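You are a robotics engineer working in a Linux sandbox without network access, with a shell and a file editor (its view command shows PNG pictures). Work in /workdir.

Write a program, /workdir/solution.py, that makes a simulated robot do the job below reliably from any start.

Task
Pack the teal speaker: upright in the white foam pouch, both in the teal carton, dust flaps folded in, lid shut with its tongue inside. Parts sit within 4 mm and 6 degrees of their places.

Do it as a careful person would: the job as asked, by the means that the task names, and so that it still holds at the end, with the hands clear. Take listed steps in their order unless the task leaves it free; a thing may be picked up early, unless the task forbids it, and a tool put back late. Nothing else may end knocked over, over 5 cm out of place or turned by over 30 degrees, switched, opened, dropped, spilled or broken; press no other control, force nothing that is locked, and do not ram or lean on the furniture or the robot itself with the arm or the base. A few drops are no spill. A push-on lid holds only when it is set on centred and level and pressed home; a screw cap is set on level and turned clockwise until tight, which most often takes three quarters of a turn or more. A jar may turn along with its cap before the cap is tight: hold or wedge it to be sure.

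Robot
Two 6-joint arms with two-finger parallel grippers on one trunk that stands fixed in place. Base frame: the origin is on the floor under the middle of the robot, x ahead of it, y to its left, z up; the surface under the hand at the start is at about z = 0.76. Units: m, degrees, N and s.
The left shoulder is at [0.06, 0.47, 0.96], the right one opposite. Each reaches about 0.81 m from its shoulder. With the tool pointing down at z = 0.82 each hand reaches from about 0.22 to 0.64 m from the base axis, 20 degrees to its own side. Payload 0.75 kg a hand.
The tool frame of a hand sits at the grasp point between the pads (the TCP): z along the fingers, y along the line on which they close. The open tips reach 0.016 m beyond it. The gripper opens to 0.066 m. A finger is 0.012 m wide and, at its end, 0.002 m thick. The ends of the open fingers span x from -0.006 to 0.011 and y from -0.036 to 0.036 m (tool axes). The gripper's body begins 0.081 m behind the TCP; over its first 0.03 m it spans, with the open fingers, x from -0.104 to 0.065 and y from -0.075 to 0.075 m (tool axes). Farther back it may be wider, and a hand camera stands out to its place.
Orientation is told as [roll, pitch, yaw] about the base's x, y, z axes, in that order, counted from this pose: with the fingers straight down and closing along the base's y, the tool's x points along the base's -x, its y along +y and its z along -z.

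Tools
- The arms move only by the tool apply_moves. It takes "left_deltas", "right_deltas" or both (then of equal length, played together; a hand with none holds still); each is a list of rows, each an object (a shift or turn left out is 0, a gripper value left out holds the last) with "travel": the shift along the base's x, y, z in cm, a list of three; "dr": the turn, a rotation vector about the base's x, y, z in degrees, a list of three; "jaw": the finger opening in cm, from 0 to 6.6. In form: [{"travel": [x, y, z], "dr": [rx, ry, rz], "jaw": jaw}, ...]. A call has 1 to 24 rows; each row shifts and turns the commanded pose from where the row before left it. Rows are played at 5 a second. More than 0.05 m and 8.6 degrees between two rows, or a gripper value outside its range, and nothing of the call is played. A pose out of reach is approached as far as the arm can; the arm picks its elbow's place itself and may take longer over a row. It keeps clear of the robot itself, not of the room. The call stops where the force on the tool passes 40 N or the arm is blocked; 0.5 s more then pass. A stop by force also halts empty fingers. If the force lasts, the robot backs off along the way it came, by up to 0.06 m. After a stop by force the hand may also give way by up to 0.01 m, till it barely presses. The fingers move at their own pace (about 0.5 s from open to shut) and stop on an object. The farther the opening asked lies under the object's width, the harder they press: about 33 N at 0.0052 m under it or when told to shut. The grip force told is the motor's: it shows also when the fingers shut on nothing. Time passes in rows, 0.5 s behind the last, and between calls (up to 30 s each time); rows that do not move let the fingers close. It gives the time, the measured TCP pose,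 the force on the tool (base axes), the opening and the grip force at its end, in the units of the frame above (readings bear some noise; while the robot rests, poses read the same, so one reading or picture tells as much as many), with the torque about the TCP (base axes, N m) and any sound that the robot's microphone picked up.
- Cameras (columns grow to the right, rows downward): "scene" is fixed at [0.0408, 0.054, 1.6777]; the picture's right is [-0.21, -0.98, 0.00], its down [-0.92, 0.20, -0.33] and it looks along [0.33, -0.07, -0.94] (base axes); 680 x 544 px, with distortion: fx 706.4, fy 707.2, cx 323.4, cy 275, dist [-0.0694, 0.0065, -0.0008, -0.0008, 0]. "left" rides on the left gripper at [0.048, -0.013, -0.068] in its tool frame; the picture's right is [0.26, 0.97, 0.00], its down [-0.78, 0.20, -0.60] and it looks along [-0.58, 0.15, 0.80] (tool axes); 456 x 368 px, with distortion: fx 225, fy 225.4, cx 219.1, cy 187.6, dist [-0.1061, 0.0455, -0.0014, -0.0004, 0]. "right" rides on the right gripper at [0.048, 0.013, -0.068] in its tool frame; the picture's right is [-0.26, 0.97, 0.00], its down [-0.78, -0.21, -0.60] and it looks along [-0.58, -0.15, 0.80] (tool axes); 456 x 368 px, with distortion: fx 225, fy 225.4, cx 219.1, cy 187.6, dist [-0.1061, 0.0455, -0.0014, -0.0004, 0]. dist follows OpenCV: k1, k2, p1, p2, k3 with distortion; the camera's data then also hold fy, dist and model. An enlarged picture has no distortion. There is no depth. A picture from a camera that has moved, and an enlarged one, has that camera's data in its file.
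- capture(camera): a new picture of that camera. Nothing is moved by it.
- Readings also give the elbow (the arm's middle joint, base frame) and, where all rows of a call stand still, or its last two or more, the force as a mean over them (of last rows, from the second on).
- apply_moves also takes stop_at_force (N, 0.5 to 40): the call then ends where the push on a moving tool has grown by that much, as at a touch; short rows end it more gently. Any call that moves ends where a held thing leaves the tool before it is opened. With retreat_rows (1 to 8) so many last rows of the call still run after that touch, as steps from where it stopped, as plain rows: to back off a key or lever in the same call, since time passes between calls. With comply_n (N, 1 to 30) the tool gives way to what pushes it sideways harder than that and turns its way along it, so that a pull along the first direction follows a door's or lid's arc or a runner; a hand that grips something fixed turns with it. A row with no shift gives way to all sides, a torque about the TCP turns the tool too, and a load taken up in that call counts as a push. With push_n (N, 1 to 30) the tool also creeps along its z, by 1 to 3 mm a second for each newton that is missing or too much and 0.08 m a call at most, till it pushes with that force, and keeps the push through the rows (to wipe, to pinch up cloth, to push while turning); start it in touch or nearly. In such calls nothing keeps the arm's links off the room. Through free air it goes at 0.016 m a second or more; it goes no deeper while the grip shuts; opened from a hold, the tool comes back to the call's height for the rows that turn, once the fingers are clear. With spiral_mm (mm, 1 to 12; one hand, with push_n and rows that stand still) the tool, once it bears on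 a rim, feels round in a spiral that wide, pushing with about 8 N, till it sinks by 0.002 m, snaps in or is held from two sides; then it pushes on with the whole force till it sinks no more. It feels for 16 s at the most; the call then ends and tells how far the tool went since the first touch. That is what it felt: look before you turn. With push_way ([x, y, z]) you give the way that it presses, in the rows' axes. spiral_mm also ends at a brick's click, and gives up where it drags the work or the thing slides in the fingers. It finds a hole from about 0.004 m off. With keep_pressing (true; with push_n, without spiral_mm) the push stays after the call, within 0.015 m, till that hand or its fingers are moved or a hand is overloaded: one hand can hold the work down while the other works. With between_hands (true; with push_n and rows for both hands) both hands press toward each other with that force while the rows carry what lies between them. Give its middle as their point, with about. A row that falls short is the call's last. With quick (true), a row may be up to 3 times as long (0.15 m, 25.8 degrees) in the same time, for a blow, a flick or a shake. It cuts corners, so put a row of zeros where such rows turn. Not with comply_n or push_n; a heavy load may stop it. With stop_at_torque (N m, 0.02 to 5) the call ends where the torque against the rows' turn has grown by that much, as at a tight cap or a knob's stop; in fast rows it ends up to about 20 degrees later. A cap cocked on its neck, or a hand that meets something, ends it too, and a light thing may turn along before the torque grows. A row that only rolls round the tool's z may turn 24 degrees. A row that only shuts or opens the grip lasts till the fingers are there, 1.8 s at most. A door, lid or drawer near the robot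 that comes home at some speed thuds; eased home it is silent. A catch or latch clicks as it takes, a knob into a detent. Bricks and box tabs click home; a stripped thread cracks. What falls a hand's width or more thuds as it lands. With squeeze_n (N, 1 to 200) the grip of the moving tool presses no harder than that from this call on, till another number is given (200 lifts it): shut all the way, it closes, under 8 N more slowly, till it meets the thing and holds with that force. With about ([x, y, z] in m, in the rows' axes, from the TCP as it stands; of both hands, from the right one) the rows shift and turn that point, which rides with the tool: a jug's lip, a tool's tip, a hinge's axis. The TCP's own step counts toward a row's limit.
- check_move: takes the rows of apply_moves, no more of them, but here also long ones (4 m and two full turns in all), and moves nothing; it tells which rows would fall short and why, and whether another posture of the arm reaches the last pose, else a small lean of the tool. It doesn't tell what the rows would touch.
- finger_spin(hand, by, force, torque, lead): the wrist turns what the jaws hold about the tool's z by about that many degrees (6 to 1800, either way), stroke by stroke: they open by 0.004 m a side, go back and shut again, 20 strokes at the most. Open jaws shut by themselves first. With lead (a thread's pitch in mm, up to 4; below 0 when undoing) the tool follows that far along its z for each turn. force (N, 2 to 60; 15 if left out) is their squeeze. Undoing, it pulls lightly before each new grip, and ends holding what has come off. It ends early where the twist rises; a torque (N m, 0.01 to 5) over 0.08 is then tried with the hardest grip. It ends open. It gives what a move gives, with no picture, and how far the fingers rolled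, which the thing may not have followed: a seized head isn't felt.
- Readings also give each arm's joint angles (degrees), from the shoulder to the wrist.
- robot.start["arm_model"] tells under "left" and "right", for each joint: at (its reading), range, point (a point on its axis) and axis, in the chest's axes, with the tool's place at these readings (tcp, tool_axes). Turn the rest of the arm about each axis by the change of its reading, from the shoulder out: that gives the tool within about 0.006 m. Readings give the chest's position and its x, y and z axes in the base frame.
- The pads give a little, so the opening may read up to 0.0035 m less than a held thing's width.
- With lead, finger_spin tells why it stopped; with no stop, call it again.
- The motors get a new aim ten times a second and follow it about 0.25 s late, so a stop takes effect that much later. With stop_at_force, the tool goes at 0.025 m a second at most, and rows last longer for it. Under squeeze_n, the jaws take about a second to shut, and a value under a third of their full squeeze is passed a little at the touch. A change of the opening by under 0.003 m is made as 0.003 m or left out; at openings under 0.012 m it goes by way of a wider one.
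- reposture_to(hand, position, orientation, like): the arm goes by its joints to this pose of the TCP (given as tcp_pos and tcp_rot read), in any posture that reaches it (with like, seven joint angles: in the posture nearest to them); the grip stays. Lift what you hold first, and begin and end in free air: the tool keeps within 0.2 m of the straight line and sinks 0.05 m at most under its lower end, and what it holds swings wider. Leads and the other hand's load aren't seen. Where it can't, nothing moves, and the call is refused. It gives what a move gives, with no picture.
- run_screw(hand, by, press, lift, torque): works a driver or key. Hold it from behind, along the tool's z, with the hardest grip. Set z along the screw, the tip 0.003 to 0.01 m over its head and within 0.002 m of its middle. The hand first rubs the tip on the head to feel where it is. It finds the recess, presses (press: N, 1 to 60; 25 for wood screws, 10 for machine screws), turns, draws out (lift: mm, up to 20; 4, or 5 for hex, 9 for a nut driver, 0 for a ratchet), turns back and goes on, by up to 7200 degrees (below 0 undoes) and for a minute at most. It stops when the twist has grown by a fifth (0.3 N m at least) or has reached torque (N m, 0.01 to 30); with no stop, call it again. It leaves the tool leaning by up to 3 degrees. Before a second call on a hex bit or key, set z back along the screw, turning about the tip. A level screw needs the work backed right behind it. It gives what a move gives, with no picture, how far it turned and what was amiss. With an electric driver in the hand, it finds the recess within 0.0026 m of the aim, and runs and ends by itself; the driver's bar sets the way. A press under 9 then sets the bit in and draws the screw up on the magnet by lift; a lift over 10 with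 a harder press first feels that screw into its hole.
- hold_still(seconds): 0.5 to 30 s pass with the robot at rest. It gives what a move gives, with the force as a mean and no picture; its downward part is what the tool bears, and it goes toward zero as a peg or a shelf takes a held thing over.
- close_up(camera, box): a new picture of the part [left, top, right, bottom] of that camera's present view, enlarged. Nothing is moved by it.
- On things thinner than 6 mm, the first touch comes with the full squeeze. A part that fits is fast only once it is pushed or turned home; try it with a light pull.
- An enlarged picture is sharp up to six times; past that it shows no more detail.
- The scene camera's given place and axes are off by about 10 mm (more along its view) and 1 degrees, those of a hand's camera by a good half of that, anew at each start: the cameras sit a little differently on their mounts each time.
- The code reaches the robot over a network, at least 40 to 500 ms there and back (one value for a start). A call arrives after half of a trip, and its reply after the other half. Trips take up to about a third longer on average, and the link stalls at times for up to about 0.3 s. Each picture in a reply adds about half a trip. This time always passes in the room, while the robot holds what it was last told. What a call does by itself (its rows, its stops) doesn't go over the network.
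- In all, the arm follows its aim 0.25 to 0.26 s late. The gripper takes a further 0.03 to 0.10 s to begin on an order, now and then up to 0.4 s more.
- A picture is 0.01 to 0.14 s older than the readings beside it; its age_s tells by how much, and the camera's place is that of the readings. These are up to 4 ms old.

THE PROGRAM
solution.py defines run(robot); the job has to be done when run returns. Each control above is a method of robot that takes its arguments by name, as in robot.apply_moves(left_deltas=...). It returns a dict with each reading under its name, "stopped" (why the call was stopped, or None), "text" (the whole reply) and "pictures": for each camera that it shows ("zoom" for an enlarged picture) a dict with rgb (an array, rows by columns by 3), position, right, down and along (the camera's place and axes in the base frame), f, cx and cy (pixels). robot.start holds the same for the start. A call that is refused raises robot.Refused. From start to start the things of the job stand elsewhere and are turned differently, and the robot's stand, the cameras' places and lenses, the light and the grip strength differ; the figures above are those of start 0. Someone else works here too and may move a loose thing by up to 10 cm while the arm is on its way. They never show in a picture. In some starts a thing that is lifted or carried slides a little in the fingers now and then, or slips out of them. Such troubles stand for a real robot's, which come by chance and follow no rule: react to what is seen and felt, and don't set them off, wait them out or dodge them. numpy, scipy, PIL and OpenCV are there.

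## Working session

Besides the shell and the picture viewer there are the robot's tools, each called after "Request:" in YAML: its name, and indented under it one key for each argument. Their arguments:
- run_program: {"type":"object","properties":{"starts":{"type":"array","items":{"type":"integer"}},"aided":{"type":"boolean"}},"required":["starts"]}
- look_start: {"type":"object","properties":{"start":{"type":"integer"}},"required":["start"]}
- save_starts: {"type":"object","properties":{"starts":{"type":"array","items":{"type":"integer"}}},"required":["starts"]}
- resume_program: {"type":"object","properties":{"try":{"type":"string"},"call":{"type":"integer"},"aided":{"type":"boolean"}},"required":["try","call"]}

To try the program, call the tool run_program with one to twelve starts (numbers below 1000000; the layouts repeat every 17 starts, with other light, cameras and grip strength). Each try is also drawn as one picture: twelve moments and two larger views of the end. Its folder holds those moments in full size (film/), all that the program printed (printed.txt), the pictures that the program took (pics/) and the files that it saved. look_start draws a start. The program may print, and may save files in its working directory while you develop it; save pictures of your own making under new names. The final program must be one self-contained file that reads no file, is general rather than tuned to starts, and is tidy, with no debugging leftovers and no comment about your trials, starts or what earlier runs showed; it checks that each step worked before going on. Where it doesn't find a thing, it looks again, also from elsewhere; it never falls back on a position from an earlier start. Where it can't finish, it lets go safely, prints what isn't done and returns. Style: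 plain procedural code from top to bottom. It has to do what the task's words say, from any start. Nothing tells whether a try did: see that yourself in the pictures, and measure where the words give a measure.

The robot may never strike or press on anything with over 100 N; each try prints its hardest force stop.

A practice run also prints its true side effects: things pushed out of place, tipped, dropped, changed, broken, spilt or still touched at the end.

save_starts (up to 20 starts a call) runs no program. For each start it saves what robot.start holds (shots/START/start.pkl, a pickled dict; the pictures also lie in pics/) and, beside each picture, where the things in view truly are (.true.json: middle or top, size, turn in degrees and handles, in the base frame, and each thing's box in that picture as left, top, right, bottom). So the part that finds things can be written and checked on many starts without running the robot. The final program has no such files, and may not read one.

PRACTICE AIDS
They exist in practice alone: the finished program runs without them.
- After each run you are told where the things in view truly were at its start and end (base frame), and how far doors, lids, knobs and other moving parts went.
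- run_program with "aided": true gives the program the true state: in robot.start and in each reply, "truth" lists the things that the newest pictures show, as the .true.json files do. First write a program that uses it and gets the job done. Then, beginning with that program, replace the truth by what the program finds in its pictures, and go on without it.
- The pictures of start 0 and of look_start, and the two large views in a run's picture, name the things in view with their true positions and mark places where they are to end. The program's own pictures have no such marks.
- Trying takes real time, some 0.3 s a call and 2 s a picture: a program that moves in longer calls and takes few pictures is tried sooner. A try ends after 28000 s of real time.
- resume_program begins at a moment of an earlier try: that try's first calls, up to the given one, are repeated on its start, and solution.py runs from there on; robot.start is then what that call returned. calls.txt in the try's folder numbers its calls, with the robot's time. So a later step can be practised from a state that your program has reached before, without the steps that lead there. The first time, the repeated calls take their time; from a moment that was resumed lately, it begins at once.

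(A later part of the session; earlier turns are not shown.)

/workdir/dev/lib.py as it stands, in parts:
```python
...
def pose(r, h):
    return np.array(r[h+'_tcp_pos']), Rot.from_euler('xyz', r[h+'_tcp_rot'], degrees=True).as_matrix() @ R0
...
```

Request:
run_program:
  starts: [0,1,2,4,5,6]
  aided: true

```text
start 0: the program ran to its end; ended at 688 s after 197 calls; force stops 0; side effects: none; picture: runs/032_start0/film.png
truly, at the start (base frame, m): teal carton middle [0.386, 0.155, 0.819], turned -56.0 degrees; white foam pouch middle [0.435, -0.034, 0.805], turned 177.0 degrees; teal speaker middle [0.297, -0.122, 0.808], turned 43.0 degrees; right teal dust flap middle [0.347, 0.21, 0.889], turned to 132.0 degrees (shut 0.0, open 90.0); teal carton lid middle [0.337, 0.122, 0.899], turned to 140.1 degrees (shut 0.0, open 90.0); tongue of the teal carton middle [0.32, 0.111, 0.926], turned to 100.0 degrees (shut 90.0, open 0.0); left teal dust flap middle [0.422, 0.098, 0.889], turned to 132.0 degrees (shut 0.0, open 90.0); right dust flap middle [0.621, 0.268, 0.894], turned to 90.0 degrees (shut 0.0, open 90.0); tuck flap middle [0.653, 0.213, 0.952], turned to 12.0 degrees (shut 90.0, open 0.0); left dust flap middle [0.623, 0.156, 0.894], turned to 90.0 degrees (shut 0.0, open 90.0); volume knob middle [0.554, 0.083, 0.85], turned to 60.0 degrees (shut 0.0, open 120.0); carton lid middle [0.655, 0.213, 0.911], turned to 90.0 degrees (shut 0.0, open 90.0); volume knob middle [0.565, -0.157, 0.85], turned to 60.0 degrees (shut 0.0, open 120.0); power key middle [0.557, 0.056, 0.846], slid to -0.0 (shut 0.0, open 0.002); power key middle [0.562, -0.064, 0.846], slid to -0.0 (shut 0.0, open 0.002); volume knob middle [0.563, -0.037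, 0.85], turned to 60.0 degrees (shut 0.0, open 120.0)
truly, at the end (base frame, m): teal carton middle [0.383, 0.15, 0.795], turned -58.0 degrees; white foam pouch middle [0.389, 0.152, 0.792], turned -58.0 degrees; teal speaker middle [0.38, 0.15, 0.79], turned 122.0 degrees; check scale tare button middle [0.274, -0.435, 0.779], slid to -0.0 (shut 0.0, open 0.002); check scale middle [0.36, -0.38, 0.769], turned -90.0 degrees; right teal dust flap middle [0.288, 0.17, 0.793], turned to 132.6 degrees (shut 0.0, open 90.0); right dust flap middle [0.621, 0.268, 0.894], turned to 90.0 degrees (shut 0.0, open 90.0)
truly, parts that move: right teal dust flap turns from 0 (shut) to 90 (open) degrees: 132 at the start, 132 to 132.6 on the way, 132.6 at the end; teal carton lid turns from 0 (shut) to 90 (open) degrees: 140.1 at the start, 90 to 141.3 on the way, 90 at the end; tongue of the teal carton turns from 90 (shut) to 0 (open) degrees: 100 at the start, 100 to 100 on the way, 100 at the end; left teal dust flap turns from 0 (shut) to 90 (open) degrees: 132 at the start, 131.9 to 132.3 on the way, 132.3 at the end; right dust flap turns from 0 (shut) to 90 (open) degrees: 90 at the start, 90 to 90 on the way, 90 at the end; tuck flap turns from 90 (shut) to 0 (open) degrees: 12 at the start, 12 to 12 on the way, 12 at the end; left dust flap turns from 0 (shut) to 90 (open) degrees: 90 at the start, 90 to 90 on the way, 90 at the end; volume knob turns from 0 (shut) to 120 (open) degrees: 60 at the start, 60 to 60 on the way, 60 at the end
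Going on from a new look: the left arm was stopped: stopped in row 8 (left hand): the held thing left the tool; the commanded pose is now the measured one
Going on from a new look: the left arm was stopped: stopped in row 9 (left hand): the held thing left the tool; the commanded pose is now the measured one
Going on from a new look: the carton is not in sight
Going on from a new look: the carton is not in sight
Going on from a new look: the carton is not in sight
Going on from a new look: the carton is not in sight
Going on from a new look: the carton is not in sight
Going on from a new look: the carton is not in sight
Not done: the pouch is not in the carton, the carton is not shut

start 1: the program ran to its end; ended at 659 s after 274 calls; force stops 0; side effects: none; picture: runs/032_start1/film.png
truly, at the start (base frame, m): teal carton middle [0.46, 0.149, 0.819], turned -169.0 degrees; white foam pouch middle [0.416, -0.03, 0.805], turned 156.0 degrees; teal speaker middle [0.42, -0.175, 0.808], turned -88.0 degrees; volume knob middle [0.665, -0.207, 0.85], turned to 60.0 degrees (shut 0.0, open 120.0); power key middle [0.662, -0.114, 0.846], slid to -0.0 (shut 0.0, open 0.002); left teal dust flap middle [0.394, 0.138, 0.889], turned to 132.0 degrees (shut 0.0, open 90.0); power key middle [0.667, -0.234, 0.846], slid to -0.0 (shut 0.0, open 0.002); volume knob middle [0.663, -0.087, 0.85], turned to 60.0 degrees (shut 0.0, open 120.0); carrying strap middle [0.655, -0.156, 0.809], turned to -0.0 degrees (shut 0.0, open 180.0); portable speaker middle [0.66, -0.112, 0.802], turned -96.0 degrees; check scale middle [0.46, -0.43, 0.769], turned -90.0 degrees; portable speaker middle [0.665, -0.232, 0.802], turned -87.0 degrees; power key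 middle [0.657, 0.006, 0.846], slid to -0.0 (shut 0.0, open 0.002); volume knob middle [0.654, 0.033, 0.85], turned to 60.0 degrees (shut 0.0, open 120.0); check scale tare button middle [0.374, -0.485, 0.779], slid to -0.0 (shut 0.0, open 0.002); right teal dust flap middle [0.525, 0.165, 0.889], turned to 132.0 degrees (shut 0.0, open 90.0)
truly, at the end (base frame, m): teal carton middle [0.446, 0.105, 0.819], turned -2.0 degrees; check scale tare button middle [0.374, -0.485, 0.779], slid to -0.0 (shut 0.0, open 0.002); check scale middle [0.46, -0.43, 0.769], turned -90.0 degrees; tongue of the teal carton middle [0.447, 0.141, 0.9], turned to 18.0 degrees (shut 90.0, open 0.0); right teal dust flap middle [0.407, 0.104, 0.877], turned to 3.4 degrees (shut 0.0, open 90.0)
truly, parts that move: volume knob turns from 0 (shut) to 120 (open) degrees: 60 at the start, 60 to 60 on the way, 60 at the end; power key slides from 0 (shut) to 2 (open) mm: -0 at the start, -0 to -0 on the way, -0 at the end; left teal dust flap turns from 0 (shut) to 90 (open) degrees: 132 at the start, -0 to 132.1 on the way, 0.6 at the end; volume knob turns from 0 (shut) to 120 (open) degrees: 60 at the start, 60 to 60 on the way, 60 at the end; carrying strap turns from 0 (shut) to 180 (open) degrees: -0 at the start, -0 to -0 on the way, -0 at the end; volume knob turns from 0 (shut) to 120 (open) degrees: 60 at the start, 60 to 60 on the way, 60 at the end; check scale tare button slides from 0 (shut) to 2 (open) mm: -0 at the start, -0 to -0 on the way, -0 at the end; right teal dust flap turns from 0 (shut) to 90 (open) degrees: 132 at the start, -0 to 170 on the way, 3.4 at the end
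Going on from a new look: the pouch does not enter the carton
Going on from a new look: the carton is not where it was seen before
Going on from a new look: the carton is not where it was seen before
Going on from a new look: the carton is not where it was seen before
Going on from a new look: the carton is not in sight
Going on from a new look: the carton is not in sight
Going on from a new look: the carton is not in sight
Going on from a new look: the carton is not in sight
Not done: the carton is not shut

start 2: the program ran to its end; ended at 334 s after 102 calls; force stops 0; side effects: teal speaker is still touched; picture: runs/032_start2/film.png
truly, at the start (base frame, m): teal carton middle [0.35, -0.005, 0.819], turned 48.0 degrees; white foam pouch middle [0.447, -0.164, 0.805], turned 30.0 degrees; teal speaker middle [0.473, 0.044, 0.808], turned -103.0 degrees; right teal dust flap middle [0.306, -0.056, 0.889], turned to 132.0 degrees (shut 0.0, open 90.0); tongue of the teal carton middle [0.408, -0.058, 0.926], turned to 100.0 degrees (shut 90.0, open 0.0); left teal dust flap middle [0.396, 0.044, 0.889], turned to 132.0 degrees (shut 0.0, open 90.0); teal carton lid middle [0.394, -0.044, 0.899], turned to 140.1 degrees (shut 0.0, open 90.0); volume knob middle [0.554, -0.067, 0.85], turned to 60.0 degrees (shut 0.0, open 120.0); power key middle [0.557, -0.094, 0.846], slid to -0.0 (shut 0.0, open 0.002); volume knob middle [0.563, -0.187, 0.85], turned to 60.0 degrees (shut 0.0, open 120.0); power key middle [0.562, -0.214, 0.846], slid to -0.0 (shut 0.0, open 0.002); right dust flap middle [0.621, 0.118, 0.894], turned to 90.0 degrees (shut 0.0, open 90.0); tuck flap middle [0.653, 0.062, 0.952], turned to 12.0 degrees (shut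 90.0, open 0.0); carrying strap middle [0.558, -0.136, 0.809], turned to -0.0 degrees (shut 0.0, open 180.0); left dust flap middle [0.623, 0.006, 0.894], turned to 90.0 degrees (shut 0.0, open 90.0); portable speaker middle [0.555, -0.092, 0.802], turned -86.0 degrees
truly, at the end (base frame, m): teal carton middle [0.35, -0.005, 0.819], turned 48.0 degrees; white foam pouch middle [0.447, -0.164, 0.805], turned 30.0 degrees; teal speaker middle [0.228, 0.068, 0.831], turned 24.0 degrees; right teal dust flap middle [0.306, -0.056, 0.889], turned to 132.0 degrees (shut 0.0, open 90.0); left teal dust flap middle [0.396, 0.044, 0.889], turned to 132.0 degrees (shut 0.0, open 90.0); teal carton lid middle [0.394, -0.044, 0.899], turned to 140.1 degrees (shut 0.0, open 90.0); tongue of the teal carton middle [0.408, -0.058, 0.926], turned to 100.0 degrees (shut 90.0, open 0.0); check scale tare button middle [0.274, -0.585, 0.779], slid to -0.0 (shut 0.0, open 0.002); check scale middle [0.36, -0.53, 0.769], turned -90.0 degrees; volume knob middle [0.554, -0.067, 0.85], turned to 60.0 degrees (shut 0.0, open 120.0); portable speaker middle [0.555, -0.092, 0.802], turned -86.0 degrees; power key middle [0.557, -0.094, 0.846], slid to -0.0 (shut 0.0, open 0.002); power key middle [0.567, -0.334, 0.846], slid to -0.0 (shut 0.0, open 0.002); volume knob middle [0.565, -0.307, 0.85], turned to 60.0 degrees (shut 0.0, open 120.0); carrying strap middle [0.558, -0.136, 0.809], turned to -0.0 degrees (shut 0.0, open 180.0); speaker carton middle [0.621, 0.062, 0.819], turned 91.0 degrees
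truly, parts that move: right teal dust flap turns from 0 (shut) to 90 (open) degrees: 132 at the start, 132 to 132 on the way, 132 at the end; tongue of the teal carton turns from 90 (shut) to 0 (open) degrees: 100 at the start, 100 to 100 on the way, 100 at the end; left teal dust flap turns from 0 (shut) to 90 (open) degrees: 132 at the start, 132 to 132 on the way, 132 at the end; teal carton lid turns from 0 (shut) to 90 (open) degrees: 140.1 at the start, 140.1 to 140.1 on the way, 140.1 at the end; volume knob turns from 0 (shut) to 120 (open) degrees: 60 at the start, 60 to 60 on the way, 60 at the end; power key slides from 0 (shut) to 2 (open) mm: -0 at the start, -0 to -0 on the way, -0 at the end; volume knob turns from 0 (shut) to 120 (open) degrees: 60 at the start, 60 to 60 on the way, 60 at the end; right dust flap turns from 0 (shut) to 90 (open) degrees: 90 at the start, 90 to 90 on the way, 90 at the end
Going on from a new look: the speaker has moved in the fingers
Going on from a new look: the speaker has moved in the fingers
Going on from a new look: the speaker has moved in the fingers
Going on from a new look: the speaker has moved in the fingers
Going on from a new look: the speaker has moved in the fingers
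Going on from a new look: the speaker has moved in the fingers
Going on from a new look: the speaker has moved in the fingers
Going on from a new look: the speaker has moved in the fingers
The hands are not clear: the speaker has moved in the fingers
Not done: the speaker is not in the pouch, the pouch is not in the carton, the carton is not shut

start 4: the program ran to its end; ended at 284 s after 127 calls; force stops 0; side effects: pouch on the floor; teal speaker on the floor; picture: runs/032_start4/film.png
truly, at the start (base frame, m): teal carton middle [0.448, 0.146, 0.819], turned 41.0 degrees; white foam pouch middle [0.443, -0.04, 0.805], turned 119.0 degrees; teal speaker middle [0.398, -0.178, 0.808], turned 163.0 degrees; right teal dust flap middle [0.398, 0.1, 0.889], turned to 132.0 degrees (shut 0.0, open 90.0); tongue of the teal carton middle [0.5, 0.087, 0.926], turned to 100.0 degrees (shut 90.0, open 0.0); teal carton lid middle [0.487, 0.102, 0.899], turned to 140.1 degrees (shut 0.0, open 90.0); left teal dust flap middle [0.499, 0.189, 0.889], turned to 132.0 degrees (shut 0.0, open 90.0)
truly, at the end (base frame, m): teal carton middle [0.448, 0.146, 0.819], turned 41.0 degrees; white foam pouch middle [0.435, 0.092, 0.031], turned 101.0 degrees; teal speaker middle [0.428, 0.088, 0.029], turned 101.0 degrees; check scale tare button middle [0.374, -0.485, 0.779], slid to -0.0 (shut 0.0, open 0.002); check scale middle [0.46, -0.43, 0.769], turned -90.0 degrees; left teal dust flap middle [0.499, 0.189, 0.889], turned to 132.0 degrees (shut 0.0, open 90.0); right teal dust flap middle [0.398, 0.1, 0.889], turned to 132.0 degrees (shut 0.0, open 90.0)
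truly, parts that move: right teal dust flap turns from 0 (shut) to 90 (open) degrees: 132 at the start, 132 to 132 on the way, 132 at the end; tongue of the teal carton turns from 90 (shut) to 0 (open) degrees: 100 at the start, 100 to 100 on the way, 100 at the end; teal carton lid turns from 0 (shut) to 90 (open) degrees: 140.1 at the start, 140.1 to 140.1 on the way, 140.1 at the end; left teal dust flap turns from 0 (shut) to 90 (open) degrees: 132 at the start, 132 to 132 on the way, 132 at the end; check scale tare button slides from 0 (shut) to 2 (open) mm: -0 at the start, -0 to -0 on the way, -0 at the end; volume knob turns from 0 (shut) to 120 (open) degrees: 60 at the start, 60 to 60 on the way, 60 at the end; power key slides from 0 (shut) to 2 (open) mm: -0 at the start, -0 to -0 on the way, -0 at the end; volume knob turns from 0 (shut) to 120 (open) degrees: 60 at the start, 60 to 60 on the way, 60 at the end
Going on from a new look: the speaker is not where it was seen before
Going on from a new look: the pouch is not where it was seen before
Going on from a new look: the pouch is not where it was seen before
Going on from a new look: the pouch is not where it was seen before
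Going on from a new look: the pouch is not where it was seen before
Going on from a new look: the pouch is not where it was seen before
Going on from a new look: the pouch is not where it was seen before
Going on from a new look: the pouch is not where it was seen before
Not done: the pouch is not in the carton, the carton is not shut

start 5: the program ran to its end; ended at 1045 s after 479 calls; force stops 0; side effects: none; picture: runs/032_start5/film.png
truly, at the start (base frame, m): teal carton middle [0.398, 0.143, 0.819], turned 32.0 degrees; white foam pouch middle [0.481, -0.149, 0.805], turned -92.0 degrees; teal speaker middle [0.348, -0.042, 0.808], turned 95.0 degrees; left teal dust flap middle [0.456, 0.177, 0.889], turned to 132.0 degrees (shut 0.0, open 90.0); right teal dust flap middle [0.342, 0.106, 0.889], turned to 132.0 degrees (shut 0.0, open 90.0); tongue of the teal carton middle [0.44, 0.076, 0.926], turned to 100.0 degrees (shut 90.0, open 0.0); teal carton lid middle [0.429, 0.093, 0.899], turned to 140.1 degrees (shut 0.0, open 90.0); power key middle [0.612, -0.064, 0.846], slid to -0.0 (shut 0.0, open 0.002); volume knob middle [0.613, -0.037, 0.85], turned to 60.0 degrees (shut 0.0, open 120.0); volume knob middle [0.615, -0.157, 0.85], turned to 60.0 degrees (shut 0.0, open 120.0); volume knob middle [0.604, 0.083, 0.85], turned to 60.0 degrees (shut 0.0, open 120.0); carrying strap middle [0.605, -0.106, 0.809], turned to -0.0 degrees (shut 0.0, open 180.0); power key middle [0.617, -0.184, 0.846], slid to -0.0 (shut 0.0, open 0.002); portable speaker middle [0.61, -0.061, 0.802], turned -96.0 degrees; right dust flap middle [0.671, 0.268, 0.894], turned to 90.0 degrees (shut 0.0, open 90.0); power key middle [0.607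, 0.056, 0.846], slid to -0.0 (shut 0.0, open 0.002)
truly, at the end (base frame, m): teal carton middle [0.406, 0.107, 0.819], turned -6.0 degrees; check scale tare button middle [0.324, -0.435, 0.779], slid to -0.0 (shut 0.0, open 0.002); check scale middle [0.41, -0.38, 0.769], turned -90.0 degrees; tongue of the teal carton middle [0.409, 0.138, 0.913], turned to 20.1 degrees (shut 90.0, open 0.0); right teal dust flap middle [0.367, 0.109, 0.878], turned to 5.1 degrees (shut 0.0, open 90.0); teal carton lid middle [0.405, 0.101, 0.895], turned to 29.8 degrees (shut 0.0, open 90.0); scrap of tape middle [0.633, 0.473, 0.76], turned -48.0 degrees
truly, parts that move: left teal dust flap turns from 0 (shut) to 90 (open) degrees: 132 at the start, 0.6 to 132 on the way, 4.6 at the end; right teal dust flap turns from 0 (shut) to 90 (open) degrees: 132 at the start, -0 to 132.1 on the way, 5.1 at the end; tongue of the teal carton turns from 90 (shut) to 0 (open) degrees: 100 at the start, -0 to 110 on the way, 20.1 at the end; teal carton lid turns from 0 (shut) to 90 (open) degrees: 140.1 at the start, -0 to 145.7 on the way, 29.8 at the end; power key slides from 0 (shut) to 2 (open) mm: -0 at the start, -0 to -0 on the way, -0 at the end; volume knob turns from 0 (shut) to 120 (open) degrees: 60 at the start, 60 to 60 on the way, 60 at the end; volume knob turns from 0 (shut) to 120 (open) degrees: 60 at the start, 60 to 60 on the way, 60 at the end; volume knob turns from 0 (shut) to 120 (open) degrees: 60 at the start, 60 to 60 on the way, 60 at the end
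Going on from a new look: the left arm was stopped: stopped in row 6 (left hand): the held thing left the tool; the commanded pose is now the measured one
Going on from a new look: the carton is not where it was seen before
Going on from a new look: the carton is not in sight
Going on from a new look: the carton is not in sight
Going on from a new look: the lid does not stay shut
Going on from a new look: the lid does not stay shut
Going on from a new look: the carton is not in sight
Going on from a new look: the carton is not where it was seen before
Not done: the carton is not shut

start 6: the program ran to its end; ended at 1259 s after 733 calls; force stops 0; side effects: none; picture: runs/032_start6/film.png
truly, at the start (base frame, m): teal carton middle [0.413, 0.133, 0.819], turned 36.0 degrees; white foam pouch middle [0.498, -0.176, 0.805], turned 42.0 degrees; teal speaker middle [0.349, -0.092, 0.808], turned -30.0 degrees; right teal dust flap middle [0.359, 0.092, 0.889], turned to 132.0 degrees (shut 0.0, open 90.0); tongue of the teal carton middle [0.459, 0.069, 0.926], turned to 100.0 degrees (shut 90.0, open 0.0); teal carton lid middle [0.448, 0.085, 0.899], turned to 140.1 degrees (shut 0.0, open 90.0); check scale tare button middle [0.324, -0.535, 0.779], slid to -0.0 (shut 0.0, open 0.002); left teal dust flap middle [0.468, 0.171, 0.889], turned to 132.0 degrees (shut 0.0, open 90.0); check scale middle [0.41, -0.48, 0.769], turned -90.0 degrees; volume knob middle [0.604, -0.017, 0.85], turned to 60.0 degrees (shut 0.0, open 120.0)
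truly, at the end (base frame, m): teal carton middle [0.362, -0.009, 0.819], turned -61.0 degrees; white foam pouch middle [0.498, -0.178, 0.805], turned 42.0 degrees; teal speaker middle [0.497, -0.182, 0.812], turned 42.0 degrees; check scale tare button middle [0.324, -0.535, 0.779], slid to -0.0 (shut 0.0, open 0.002); check scale middle [0.41, -0.48, 0.769], turned -90.0 degrees; power key middle [0.617, -0.284, 0.846], slid to -0.0 (shut 0.0, open 0.002); carrying strap middle [0.617, -0.326, 0.809], turned to -0.0 degrees (shut 0.0, open 180.0); volume knob middle [0.615, -0.257, 0.85], turned to 60.0 degrees (shut 0.0, open 120.0)
truly, parts that move: right teal dust flap turns from 0 (shut) to 90 (open) degrees: 132 at the start, 132 to 133.3 on the way, 133.3 at the end; tongue of the teal carton turns from 90 (shut) to 0 (open) degrees: 100 at the start, 100 to 100.5 on the way, 100.5 at the end; teal carton lid turns from 0 (shut) to 90 (open) degrees: 140.1 at the start, 140.1 to 159.8 on the way, 154.8 at the end; check scale tare button slides from 0 (shut) to 2 (open) mm: -0 at the start, -0 to -0 on the way, -0 at the end; left teal dust flap turns from 0 (shut) to 90 (open) degrees: 132 at the start, 132 to 133.6 on the way, 133.6 at the end; volume knob turns from 0 (shut) to 120 (open) degrees: 60 at the start, 60 to 60 on the way, 60 at the end; power key slides from 0 (shut) to 2 (open) mm: -0 at the start, -0 to -0 on the way, -0 at the end; carrying strap turns from 0 (shut) to 180 (open) degrees: -0 at the start, -0 to -0 on the way, -0 at the end
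Going on from a new look: the speaker is not seen in the pouch
Going on from a new look: the things were moved about to no end
Going on from a new look: the things were moved about to no end
Going on from a new look: the things were moved about to no end
Going on from a new look: the things were moved about to no end
Going on from a new look: the things were moved about to no end
Going on from a new look: the things were moved about to no end
Going on from a new look: the things were moved about to no end
Not done: the speaker is not in the pouch, the pouch is not in the carton, the carton is not shut
```

```bash
cd /workdir
ls runs/032_start0 | head -5; grep -v "bench" runs/032_start0/dbg.txt | cut -c1-200 | sed -n 1,95p
```

```text
calls.txt
ck_100.pkl
ck_18.pkl
ck_28.pkl
ck_42.pkl
[6] fingers r q1.00 [-2.   -0.13  4.3   0.11  0.    0.08]
[8] fingers r q0.96 [-2.   -0.18  4.23  0.07 -0.    0.16]
[9] look r pouch fit 22 q1.00 change [ -6.3 -24.3  -0.1   0.7] tilt [ 0. -0.] vs truth [-0.5 -2.9 -0.1]
[11] fingers r q0.96 [-2.04 -0.04  4.07  0.02 -0.    0.14]
[12] look r pouch fit 24 q0.99 change [ 2.1 -1.3  0.1 -0.1] tilt [ 0.1 -0. ] vs truth [ 1.5 -4.3  0.1]
[14] look r pouch fit 25 q1.00 change [ 0.9 -0.4 -0.4 -0.9] tilt [-0.  -0.1] vs truth [ 2.3 -4.7 -0.3]
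[16] look r pouch fit 26 q1.00 change [ 1.1 -0.   0.4 -0.1] tilt [ 0.1 -0. ] vs truth [ 3.4 -4.8  0.1]
[18] look r pouch fit 27 q1.00 change [ 0.  -0.   0.1 -0.1] tilt [0. 0.] vs truth [ 3.5 -4.8  0.2]
[18] CK stock car [386, 155, 819] -56.0 t0 f+ 132.0 f- 132.0 lid 140.1 pou [435, -34, 805] 177.0 t0 spe [297, -122, 808] 43.0 t0 tongue 100.0 t=48.7 real=149
[18] == move speaker right pitch 10 pouch t=48.7 real=149
[20] look r speaker fit 28 q0.92 change [ 0.7  0.9 -0.4 -0.6] tilt [-0. -0.] vs truth [ 1.4 -2.8 -0.4]
[23] look r speaker fit 30 q0.95 change [-33.4 -47.2  -0.3   0.8] tilt [0. 0.] vs truth [ 1.9 -2.1 -0.7]
[25]   settle [0.1 1.1 4. ] [-1.6 -0.9 -2.1] turn [-0.1  0.3 -0.1] elbow 119
[26]   lower True [-0.8 -1.7  0.4]
[26]   settle [-0.8 -1.7  0.4] turn [-0.1  0.2 -0.1] elbow 120
[27]   jaw 0 {'squeeze_n': 25} 0.0517 22.4
[28] CK pick car [386, 155, 819] -56.0 t0 f+ 132.0 f- 132.0 lid 140.1 pou [435, -34, 805] 177.0 t0 spe [304, -180, 828] 44.0 t0 tongue 100.0 t=65.1 real=194
[30]   hold fit 31 q0.93 gap 0.0517 change [ 0.4 -0.7 -0.4  0.2  0.2 -0. ] tips [-2.7 -0.6 67.4]
[30] look r pouch fit 32 q1.00 change [-0.5 -0.2 -0.4 -0.1] tilt [ 0. -0.] vs truth [ 2.9 -5.  -0.2]
[32]   hold fit 33 q0.92 gap 0.0517 change [ 0.2 -0.3 -0.3  0.2  0.1  0. ] tips [-3.  -0.3 67.7]
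[32] look r pouch fit 34 q0.33 NONE
[33]   settle [ 0.4  0.1 -4.6] turn [ 0.3 -0.  -0. ] elbow 48
[34]   lower True [-1.   0.5 -1.6]
[35]   lower True [-0.3  0.6 -0.7]
[36]   hold fit 35 q0.88 gap 0.0517 change [-0.1  0.2 -2.   0.6  0.5 -0.3] tips [-2.7 -0.7 69.6]
[36] look r pouch fit 36 q1.00 change [ 0.6  0.3 -0.1  0.1] tilt [ 0. -0.] vs truth [ 3.5 -4.7 -0.3]
[37]   settle [-1.4  0.8  3.1] [-0.1 -0.5 -0.7] turn [0.1 0.1 0.2] elbow 54
[38]   jaw 0 {'squeeze_n': 3} 0.0519 4.1
[39]   jaw 0.057 {} 0.057 0.0
[42] look r pouch fit 37 q1.00 change [ 2.6 -5.7  0.1 -1.2] tilt [ 0.2 -0.1] vs truth [ 3.8 -4.6 -0.2]
[42] SEAT speaker q0.75 [ 3.3 -0.6  3.9  0.   0.  -0.2] car [386, 155, 819] -56.0 t0 pou [437, -40, 805] 176.0 t0 spe [441, -41, 812] -4.0 t0
[42] CK carry car [386, 155, 819] -56.0 t0 f+ 132.0 f- 132.0 lid 140.1 pou [437, -40, 805] 176.0 t0 spe [441, -41, 812] -4.0 t0 tongue 100.0 t=89.2 real=277
[42] == move pouch left pitch 20 carton t=89.2 real=277
[44] fingers l q0.70 [ 4.98 -0.3  -0.34 -0.02  0.03  0.05]
[46] fingers l q0.87 [ 3.1   2.26 -8.5  -0.03  0.05 -0.15]
[47] look l carton fit 41 q0.96 change [-2.   3.7  0.6 -1.4] tilt [ 0.1 -0.1] vs truth [6.  0.5 0.6] folds [122.7 132.2 141.3 100. ] f+ 132.0 f- 132.0 lid 140.1 tongue 100.0
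[49] fingers l q0.96 [ 3.11  2.4  -8.88 -0.07  0.03 -0.05]
[50] look l carton fit 43 q0.84 change [-2.7 -3.7 -0.3 -0.3] tilt [ 0.2 -0.4] vs truth [1.5 0.7 0.3] folds [125.9 132.9 142.   31.6] f+ 132.0 f- 132.0 lid 140.1 tongue 100.0
[52] look l carton fit 44 q0.83 change [ 3.3  0.7 -0.8  0.4] tilt [-0.2 -0.4] vs truth [ 3.9 -1.6 -0.5] folds [121.8 133.6 139.5  60. ] f+ 132.0 f- 132.0 lid 140.1 tongue 100.0
[54] look l carton fit 45 q0.98 change [0.2 0.1 0.4 0.2] tilt [-0.3 -0.2] vs truth [ 4.1 -1.7 -0.1] folds [131.8 131.4 141.   59.9] f+ 132.0 f- 132.0 lid 140.1 tongue 100.0
[56] look l carton fit 46 q0.96 change [-0.  -0.7 -0.  -0.2] tilt [-0.4 -0.1] vs truth [ 3.4 -2.1 -0.1] folds [134.  131.9 139.   60.2] f+ 132.0 f- 132.0 lid 140.1 tongue 100.0
[59] look l pouch fit 47 q1.00 change [-1.1  1.4  2.2 -0.5] tilt [-0. -0.] vs truth [ 2.8 -3.1  2. ]
[61] look l pouch fit 48 q1.00 change [-0.   0.4 -0.7  0.1] tilt [-0. -0.] vs truth [ 2.8 -2.7  1.3]
[68]   settle [1.  0.8 0.2] [1.4 0.3 6.5] [ 0.6 -0.5  4.7] [-0.2  0.2  2.9] [-0.2  0.1  3.2] [-0.1  1.1  3.5] [ 0.2 -0.2  5.7] turn [ 0.1 -0.  -0.4] elbow 38
[70]   lower True [-0.3 -0.4  4.1]
[76]   settle [-0.3 -0.4  4.1] [-1.4  1.4  2.1] [0.5 0.5 4.2] [-0.8 -0.3  3.8] [0.5 0.5 4.6] [0.5 0.4 4.9] [ 0.7 -0.1  5.1] turn [ 0.1  0.2 -0.2] elbow 36
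[77]   jaw 0 {'squeeze_n': 25} 0.0564 22.5
[78] CK pick car [386, 155, 819] -56.0 t0 f+ 132.0 f- 132.0 lid 140.1 pou [435, -40, 826] 176.0 t1 spe [439, -40, 833] -4.0 t1 tongue 100.0 t=159.4 real=433
[81]   hold fit 49 q0.99 gap 0.0564 change [-0.3  0.4 -6.3  0.1 -0.7 -0.2] tips [ 0.1  0.2 88.3]
[81] look l carton fit 50 q0.88 change [-1.3 -1.1 -0.1 -0. ] tilt [0. 0.] vs truth [ 1.8 -1.6 -0.2]
[83]   hold fit 51 q1.00 gap 0.0564 change [-0.  -0.  -0.  -0.1  0.1  0. ] tips [ 0.1  0.2 88.4]
[83] look l carton fit 52 q0.95 change [ 1.5  3.6 -0.   0.1] tilt [-0. -0.] vs truth [ 5.7 -1.  -0.2]
[84]   settle [-0.6  0.1  0.1] turn [-0.1 -0.1 -0. ] elbow 48
[85]   lower True [-0.9 -0.1 -1.3]
[86]   ! apply_moves stopped in row 8 (left hand): the held thing left the tool; the commanded pose is now the measured one stopped in row 8 (left hand): the held thing left the tool; the commanded po
[86] FAIL drive the left arm was stopped: stopped in row 8 (left hand): the held thing left the tool; the commanded pose is now the measured one fit 52 0.95
[86] FAIL lower the left arm was stopped: stopped in row 8 (left hand): the held thing left the tool; the commanded pose is now the measured one fit 52 0.95
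[86] FAIL carry the left arm was stopped: stopped in row 8 (left hand): the held thing left the tool; the commanded pose is now the measured one fit 52 0.95
[88]   jaw 0.014 {} 0.0145 0.0
[90]   jaw 0.066 {'squeeze_n': 200} 0.0656 0.0
[92] CK stock car [388, 154, 819] -57.0 t0 f+ 131.9 f- 132.1 lid 141.2 pou [389, 152, 809] -60.0 t0 spe [387, 154, 816] 120.0 t0 tongue 100.0 t=187.2 real=535
[92] == move carton left pitch 0 [305.  12. -60.] t=187.2 real=535
[94] look l carton fit 69 q0.95 change [-1.6 -0.1 -0.1 -1.3] tilt [-0.5  0. ] vs truth [ 2.5 -2.7 -0.1] folds [131.1 131.5 136.3  66.5] f+ 131.9 f- 132.1 lid 141.2 tongue 100.0
[96] look l carton fit 70 q0.97 change [0.2 0.7 0.3 0.1] tilt [ 0. -0.] vs truth [ 3.3 -2.5  0.2] folds [131.1 131.6 136.5  66.5] f+ 131.9 f- 132.1 lid 141.2 tongue 100.0
[97]   settle [-0.6 -0.   0.3] turn [-0.1 -0.1  0.1] elbow 83
[98]   lower True [-1.  -0.4  0.1]
[98]   settle [-1.  -0.4  0.1] turn [ 0.  -0.4  0.1] elbow 85
[99]   jaw 0 {'squeeze_n': 25} 0.0007 17.5
[100] CK pick car [387, 157, 834] -57.0 t1 f+ 132.0 f- 132.2 lid 141.3 pou [389, 155, 824] -60.0 t1 spe [387, 158, 831] 119.0 t1 tongue 100.0 t=214.4 real=601
[101]   ! apply_moves stopped in row 9 (left hand): the held thing left the tool; the commanded pose is now the measured one stopped in row 9 (left hand): the held thing left the tool; the commanded p
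[101] FAIL drive the left arm was stopped: stopped in row 9 (left hand): the held thing left the tool; the commanded pose is now the measured one fit 70 0.97
[101] FAIL carry the left arm was stopped: stopped in row 9 (left hand): the held thing left the tool; the commanded pose is now the measured one fit 70 0.97
[104]   jaw 0.014 {} 0.0139 0.1
[106]   jaw 0.066 {'squeeze_n': 200} 0.0658 0.0
[120] FAIL take_stock the carton is not in sight fit 118 0.26
[135] FAIL take_stock the carton is not in sight fit 166 0.32
[150] FAIL take_stock the carton is not in sight fit 214 0.2
[165] FAIL take_stock the carton is not in sight fit 262 0.3
[180] FAIL take_stock the carton is not in sight fit 310 0.28
[195] FAIL take_stock the carton is not in sight fit 358 0.32
[197] END car [383, 150, 795] -58.0 t90 f+ 132.3 f- 132.6 lid 90.0 pou [389, 152, 792] -58.0 t90 spe [380, 150, 790] 122.0 t90 tongue 100.0 t=687.6 real=1925
```

```bash
cd /workdir && cat > dev/show.sh <<'EOF'
#!/bin/sh
# show.sh RUN FROM TO : condensed log between two call numbers
awk -v a=${2:-0} -v b=${3:-99999} '{n=substr($1,2)+0} n>=a && n<=b' /workdir/runs/$1/dbg.txt | grep -v "bench\|fingers [lr]\|FAIL \(drive\|carry\)" | sed 's/  */ /g; s/\[ /[/g; s/ \]/]/g; s/ tilt \[[^]]*\]//; s/ real=.*//; s/ turn \[[^]]*\]//; s/; the commanded pose.*//' | cut -c1-${W:-190}
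EOF
chmod +x dev/show.sh; dev/show.sh 032_start1 19 215
```

```text
[20] look r speaker fit 27 q0.97 change [-3.6 -4.9 -0.3 -1.4] vs truth [3.5 -1.2 -0.3]
[22] look r speaker fit 28 q0.72 change [-1. -1.1 -0.5 0.1] vs truth [2.3 -0.2 -0.8]
[23] settle [-1. 0.5 -0.6] elbow 93
[24] lower True [0.4 -0.8 -0.4]
[24] settle [0.4 -0.8 -0.4] elbow 94
[25] jaw 0 {'squeeze_n': 25} 0.0517 22.8
[26] CK pick car [460, 149, 819] -169.0 t0 f+ 132.0 f- 132.0 lid 140.1 pou [416, -30, 805] 156.0 t0 spe [419, -175, 829] -88.0 t0 tongue 100.0 t=56.2
[29] hold fit 29 q0.97 gap 0.0517 change [-0.8 -0.7 -1.1 0. -0.2 -0.4] tips [2.8 -0.8 66.9]
[29] look r pouch fit 30 q1.00 change [-0.4 -0.9 0. -0.1] vs truth [3.6 0. 0.4]
[31] hold fit 31 q1.00 gap 0.0517 change [-0. 0. -0. 0. 0.1 0.1] tips [2.8 -0.8 66.9]
[31] look r pouch fit 32 q0.40 NONE
[32] settle [0.2 -1. 1.8] elbow 46
[33] lower True [1. 1.3 3.5]
[34] lower True [-2.4 -0.4 -0.2]
[35] hold fit 33 q0.94 gap 0.0517 change [-0.2 0.1 -0.2 0.2 0.2 0.1] tips [3.1 -1. 67.1]
[35] look r pouch fit 34 q1.00 change [0.7 -0.7 -0.4 0.5] vs truth [2.2 -0.1 -0.]
[39] settle [-1.6 -1.9 4.] [1.3 -3. -1.1] [1. 0.8 -0.2] [-0.9 -1.5 -0.2] [0.1 0.4 1.5] elbow 52
[40] jaw 0 {'squeeze_n': 3} 0.0519 5.0
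[41] jaw 0.057 {} 0.0569 0.0
[44] look r pouch fit 35 q1.00 change [-0.1 -2.2 0.6 -0.1] vs truth [3.3 -0.1 0.6]
[44] SEAT speaker q0.63 [4.4 -1.4 3.9 -0. -0. 0.2] car [460, 149, 819] -169.0 t0 pou [417, -27, 805] 156.0 t0 spe [415, -24, 812] 156.0 t0
[44] CK carry car [460, 149, 819] -169.0 t0 f+ 132.0 f- 132.0 lid 140.1 pou [417, -27, 805] 156.0 t0 spe [415, -24, 812] 156.0 t0 tongue 100.0 t=83.1
[44] == move pouch left pitch 20 carton t=83.1
[49] look l pouch fit 39 q1.00 change [8.3 6.7 -1.2 4.1] vs truth [-7.1 -2.9 -0.6]
[52] look l pouch fit 41 q1.00 change [1.9 -0.3 -0. -1.2] vs truth [-8.7 -2. -0.6]
[54] look l pouch fit 42 q1.00 change [2.8 0.3 0.8 -2.4] vs truth [-11.4 -1.3 0.3]
[56] look l pouch fit 43 q1.00 change [0.3 0.9 -0.1 -0.4] vs truth [-12.1 -2. 0.1]
[58] look l pouch fit 44 q1.00 change [0.3 0. 0.3 -0.2] vs truth [-12.4 -2. 0.4]
[60] look l pouch fit 45 q1.00 change [-0. -0.1 -0.5 -0.] vs truth [-12.3 -1.9 -0.]
[62] look l pouch fit 46 q1.00 change [0. -0.5 -0.8 0.1] vs truth [-12.1 -1.5 -0.9]
[69] settle [1. 1.4 -2.8] [0.9 -0.3 -2.7] [-0.1 -0.7 -3.] [-1.6 2.4 -3.6] [1. 0.2 -2.3] [1.2 -0. -2.2] [-0.1 -0.6 -2.5] elbow 58
[70] lower True [-0.8 -0.2 0.9]
[70] settle [-0.8 -0.2 0.9] elbow 60
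[71] jaw 0 {'squeeze_n': 25} 0.0565 22.3
[72] CK pick car [460, 149, 819] -169.0 t0 f+ 132.0 f- 132.0 lid 140.1 pou [416, -25, 817] 156.0 t1 spe [413, -24, 824] 156.0 t1 tongue 100.0 t=126.7
[74] hold fit 47 q1.00 gap 0.0565 change [-0.6 0.3 0.4 0. 0.5 0.1] tips [0.8 0.1 77.3]
[74] look l carton fit 48 q0.64 change [-3.6 19.5 0. 3.9] vs truth [4.9 -14. 0.]
[76] hold fit 49 q0.64 gap 0.0565 change [0. -0. -0.1 0.1 -0.1 0.] tips [0.8 0.2 77.3]
[76] look l carton fit 50 q0.57 NONE
[78] settle [0.5 -0.1 4.1] [0.1 0.3 1.3] elbow 69
[81] lower False [-1.1 -0.1 21.5]
[82] hold fit 51 q0.68 gap 0.0563 change [0.1 -0. 0.2 -0.4 0.1 0.1] tips [0.7 0.2 77.1]
[82] look l carton fit 52 q0.66 change [-1.2 -4.5 0. -4.] vs truth [3.8 -8.3 0.]
[84] settle [1. -0.9 0.6] [-0.6 -0.6 0.3] elbow 72
[87] lower False [-0.3 0.4 20.6]
[88] hold fit 53 q0.73 gap 0.0563 change [0.1 0. 0.3 -0.1 -0.6 -0.1] tips [0.6 0.2 76.8]
[88] look l carton fit 54 q0.81 change [-3.7 0.6 -0. 0.2] vs truth [6.5 -8.1 0.]
[89] settle [0.8 -0.7 0.4] elbow 72
[92] lower False [0.5 -0.2 20.2]
[96] CK stock car [464, 146, 819] -166.0 t0 f+ 132.1 f- 141.5 lid 140.4 pou [300, 502, 1010] -180.0 t19 spe [299, 502, 1018] -180.0 t19 tongue 100.0 t=161.3
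[96] == move pouch left pitch 20 carton t=161.3
[99] hold fit 63 q0.98 gap 0.0563 change [0.1 0. 0.4 -0.8 -0.2 0.1] tips [0.5 0.2 76.4]
[100] hold fit 65 q0.98 gap 0.0563 change [0. 0. 0.2 -0.1 -0. 0.] tips [0.5 0.2 76.3]
[100] FAIL look the carton is not where it was seen before fit 66 0.13
[105] CK stock car [464, 146, 819] -166.0 t0 f+ 132.1 f- 141.5 lid 140.4 pou [296, 502, 1007] -180.0 t19 spe [295, 501, 1015] -180.0 t19 tongue 100.0 t=189.5
[105] == move pouch left pitch 21 carton t=189.5
[108] hold fit 75 q1.00 gap 0.0563 change [-0.1 -0. -0.2 0. 0.1 -0.] tips [0.6 0.2 76.5]
[109] hold fit 77 q1.00 gap 0.0563 change [0.1 0.1 0.1 -0. -0. 0.] tips [0.5 0.2 76.3]
[109] FAIL look the carton is not where it was seen before fit 78 0.03
[114] CK stock car [464, 146, 819] -166.0 t0 f+ 132.1 f- 141.5 lid 140.4 pou [292, 503, 1002] -180.0 t19 spe [291, 503, 1010] -180.0 t19 tongue 100.0 t=217.5
[114] == move pouch left pitch 21 carton t=217.5
[117] hold fit 87 q1.00 gap 0.0563 change [-0.1 -0.1 -0.2 0.1 0.1 -0.] tips [0.6 0.2 76.5]
[117] look l carton fit 88 q0.82 change [10.8 4.8 0.1 -1.] vs truth [-11.8 -3.2 0.1]
[119] hold fit 89 q0.69 gap 0.0563 change [0.1 -0. 0. 0.1 -0.2 0.] tips [0.5 0.3 76.5]
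[119] look l carton fit 90 q1.00 change [-0.5 -1.5 -0. 0.3] vs truth [-11.8 -1.6 0.1]
[121] settle [-1.8 -0.1 0.5] [0.1 -0.2 0.8] elbow 77
[122] lower True [-0. 0.6 -0.1]
[123] lower True [-0.2 0.5 1.3]
[124] hold fit 91 q1.00 gap 0.0563 change [-0.1 -0. -0.3 -0.1 0. 0.] tips [0.6 0.3 76.8]
[124] look l carton fit 92 q0.38 NONE
[126] settle [-0.2 0.5 5.1] [-1.3 0.7 -0.3] [0.8 0.3 -0.2] elbow 86
[127] jaw 0 {'squeeze_n': 3} 0.0573 4.5
[128] jaw 0.066 {} 0.0659 0.0
[131] look l carton fit 93 q0.97 change [0.8 1. -0.1 -0.5] vs truth [-12.2 -2.8 0.1] folds [132.3 131. 144.3 99.1] f+ 132.1 f- 141.3 lid 141.8 tongue 100.0
[131] SEAT pouch q1.00 [-0.7 -0.4 3.8 0. -0. -0.] car [464, 146, 819] -166.0 t0 pou [465, 147, 809] -166.0 t0 spe [462, 146, 816] -166.0 t0
[131] CK carry car [464, 146, 819] -166.0 t0 f+ 132.1 f- 141.3 lid 141.8 pou [465, 147, 809] -166.0 t0 spe [462, 146, 816] -166.0 t0 tongue 100.0 t=253.9
[134] look l carton fit 95 q0.97 change [0.1 0.2 0.2 -0.1] vs truth [-12.3 -3. 0.3] folds [132.9 140.4 144.6 99.1] f+ 132.1 f- 141.3 lid 141.8 tongue 100.0
[136] look l carton fit 96 q0.96 change [-0.4 -0.5 -0.2 0.1] vs truth [-12. -2.4 0.1] folds [132.7 140.4 144.4 99.1] f+ 132.1 f- 141.3 lid 141.8 tongue 100.0
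[137] settle [-0.4 0.5 0.9] elbow 60
[138] lower True [-1.9 1. 0.2]
[138] settle [-1.9 1. 0.2] elbow 63
[139] jaw 0 {'squeeze_n': 25} 0.0006 15.4
[140] CK pick car [461, 149, 831] -166.0 t1 f+ 132.1 f- 141.1 lid 142.0 pou [462, 150, 822] -166.0 t1 spe [460, 148, 829] -166.0 t1 tongue 100.0 t=273.6
[143] hold fit 96 q0.96 gap 0.0008 change [0. -0. 0. 0. -0. 0.] tips [2.4 31.7 100.1]
[145] jaw 0.02 {} 0.0197 0.0
[148] look l carton fit 97 q0.94 change [0.4 -0.6 -1.2 -0.4] vs truth [-11.5 -2.5 -1.2] folds [133. 141.2 148.5 99.1] f+ 132.1 f- 140.7 lid 141.2 tongue 100.1
[148] CK carry car [427, 104, 819] 0.0 t0 f+ 132.1 f- 140.7 lid 141.2 pou [426, 103, 809] 0.0 t0 spe [429, 105, 816] 0.0 t0 tongue 100.1 t=288.5
[151] look l carton fit 98 q0.92 change [-0.1 0. -0.2 0.] vs truth [-11.6 -2.5 -1.4] folds [131.1 141.7 154.4 99.1] f+ 132.1 f- 140.7 lid 141.2 tongue 100.1
[151] CK stand_carton car [427, 104, 819] 0.0 t0 f+ 132.1 f- 140.7 lid 141.2 pou [426, 103, 809] 0.0 t0 spe [429, 105, 816] 0.0 t0 tongue 100.1 t=295.5
[155] settle [-3.4 0.9 -3.4] [1.5 -1.2 3.6] [0.6 -0.8 0.3] elbow 45
[156] ! apply_moves None heard: thud
[156] follow miss [1. -0.2 2.9] elbow 65
[156] CK fold_flap car [427, 104, 819] 0.0 t0 f+ -0.0 f- 140.6 lid 141.2 pou [426, 103, 809] 0.0 t0 spe [429, 105, 816] 0.0 t0 tongue 100.1 t=309.6
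[161] settle [1.5 0.4 2.3] [1.4 0.6 2.2] [1.3 0.6 2.1] [1.5 0. 1.8] elbow 85
[162] ! apply_moves None heard: thud
[162] follow miss [-1.9 -1.4 2.6] elbow 71
[162] CK fold_flap car [436, 103, 819] 0.0 t0 f+ 41.9 f- -0.0 lid 141.4 pou [435, 103, 809] 0.0 t0 spe [438, 104, 816] 0.0 t0 tongue 100.1 t=323.5
[165] look l carton fit 99 q0.88 change [9. -0.7 0.2 0.2] vs truth [-11.6 -2.2 -1.2] folds [51.1 45.2 152.1 89.2] f+ 49.1 f- 37.8 lid 141.5 tongue 100.1
[167] settle [-0.1 1.7 -1.8] elbow 36
[168] jaw 0 {'squeeze_n': 10} 0.0002 32.6
[170] follow miss [3. 4.2 2.2] elbow 89
[171] jaw 0.05 {} 0.05 0.1
[172] CK raise_lid car [439, 103, 819] 0.0 t0 f+ 48.8 f- 38.5 lid 94.6 pou [438, 103, 809] 0.0 t0 spe [436, 105, 816] 0.0 t0 tongue 49.3 t=347.6
[174] look l carton fit 100 q0.93 change [2.2 -0.5 0.2 0.1] vs truth [-12.4 -2.8 -1.] folds [51.1 44. 95.6 59.5] f+ 48.8 f- 38.5 lid 94.6 tongue 49.3
[177] look r carton fit 101 q0.74 change [15.8 2.1 -0. 0.4] vs truth [3.3 -0.6 -1.] folds [51.1 44.1 93.6 58.2] f+ 48.8 f- 38.5 lid 94.6 tongue 49.3
[180] settle [-1.4 -0.9 -3.3] [2. 0.7 -0.7] elbow 75
[180] CK get_behind_lid car [439, 103, 819] 0.0 t0 f+ 48.8 f- 38.5 lid 94.6 pou [438, 103, 809] 0.0 t0 spe [436, 105, 816] 0.0 t0 tongue 49.3 t=364.9
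[183] settle [-0.9 1.8 -3.9] [0.1 -0.3 1.1] elbow 107
[184] ! apply_moves None heard: thud, thud
[185] follow miss [-1.1 0.6 0.3] elbow 63
[185] push 46.0 tips [-1.1 -3.6 156.3] F [-8.0, -9.0, 1.4]
[186] CK lower_lid car [439, 103, 819] 0.0 t0 f+ 9.2 f- 9.2 lid 48.1 pou [438, 103, 809] 0.0 t0 spe [436, 105, 816] 0.0 t0 tongue 50.0 t=381.8
[187] follow miss [-0.3 0.3 -0.9] elbow 60
[187] push 26.0 tips [-0.3 7.2 142.6] F [-8.2, -9.7, 1.4]
[189] look l carton fit 102 q0.76 change [1.3 0.7 3.5 -0.1] vs truth [-11.1 -2.1 2.5] folds [5. 5. 24.5 59.5] f+ 4.2 f- 4.2 lid 24.4 tongue 50.4
[189] watch lid 24.5 tips [-1.5 61.9 142.5]
[190] follow miss [0.1 0.7 0.9] elbow 60
[190] push 26.0 tips [0.1 7.6 144.4] F [0.3, -0.4, -0.2]
[192] settle [-1.1 2.3 -2.2] [-0.3 -0.7 -1.] elbow 102
[194] look l carton fit 103 q0.81 change [0.1 1.2 -0. 0.2] vs truth [-10.7 -2. 2.5] folds [13.3 0. 27.5 59.5] f+ 4.7 f- 4.7 lid 27.3 tongue 60.7
[194] watch lid 27.5 tips [-1.2 34.8 123.6]
[200] settle [-0. 4.3 1.5] [0.1 3.5 2.2] [1.8 1.8 1.2] [-0.1 1.4 1.6] [0.1 0.8 2.3] [-0.8 -0.5 -0.2] [0.4 -1.2 0.4] elbow 100
[201] look l carton fit 104 q0.82 change [0.6 1.5 -0.4 -1.] vs truth [-10.8 -1.6 2.1] folds [13.5 0. 30.4 28.] f+ 5.2 f- 5.2 lid 30.3 tongue 86.5
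[201] watch lid 30.4 tips [-2.8 29.5 122.6]
[202] follow miss [8.1 -0.7 19.7] elbow 58
[202] push 0.6 tips [8.1 13.2 143.2] F [-5.8, -11.4, 11.3]
[203] look l carton fit 105 q0.76 change [3.8 5.3 1.1 -0.3] vs truth [-10.5 -1.3 2.2] folds [13.5 0.3 23.9 73.8] f+ 4.1 f- 4.1 lid 23.6 tongue 65.9
[203] watch lid 23.9 tips [-1.4 35.2 118.9]
[204] ! apply_moves None heard: thud, thud, thud
[204] follow miss [1.6 2.5 17.] elbow 58
[204] push -12.0 tips [1.6 16.5 129.9] F [-5.5, -4.6, 11.2]
[206] FAIL look the carton is not where it was seen before fit 107 0.59
[206] FAIL watch_lid the carton is not where it was seen before fit 107 0.59
[206] FAIL tuck_tongue the carton is not where it was seen before fit 107 0.59
[206] FAIL shut_lid the carton is not where it was seen before fit 107 0.59
[208] jaw 0.014 {} 0.0132 0.0
[210] jaw 0.066 {'squeeze_n': 200} 0.0655 0.0
[212] jaw 0.014 {} 0.0141 0.1
[214] jaw 0.066 {'squeeze_n': 200} 0.0659 0.1
```

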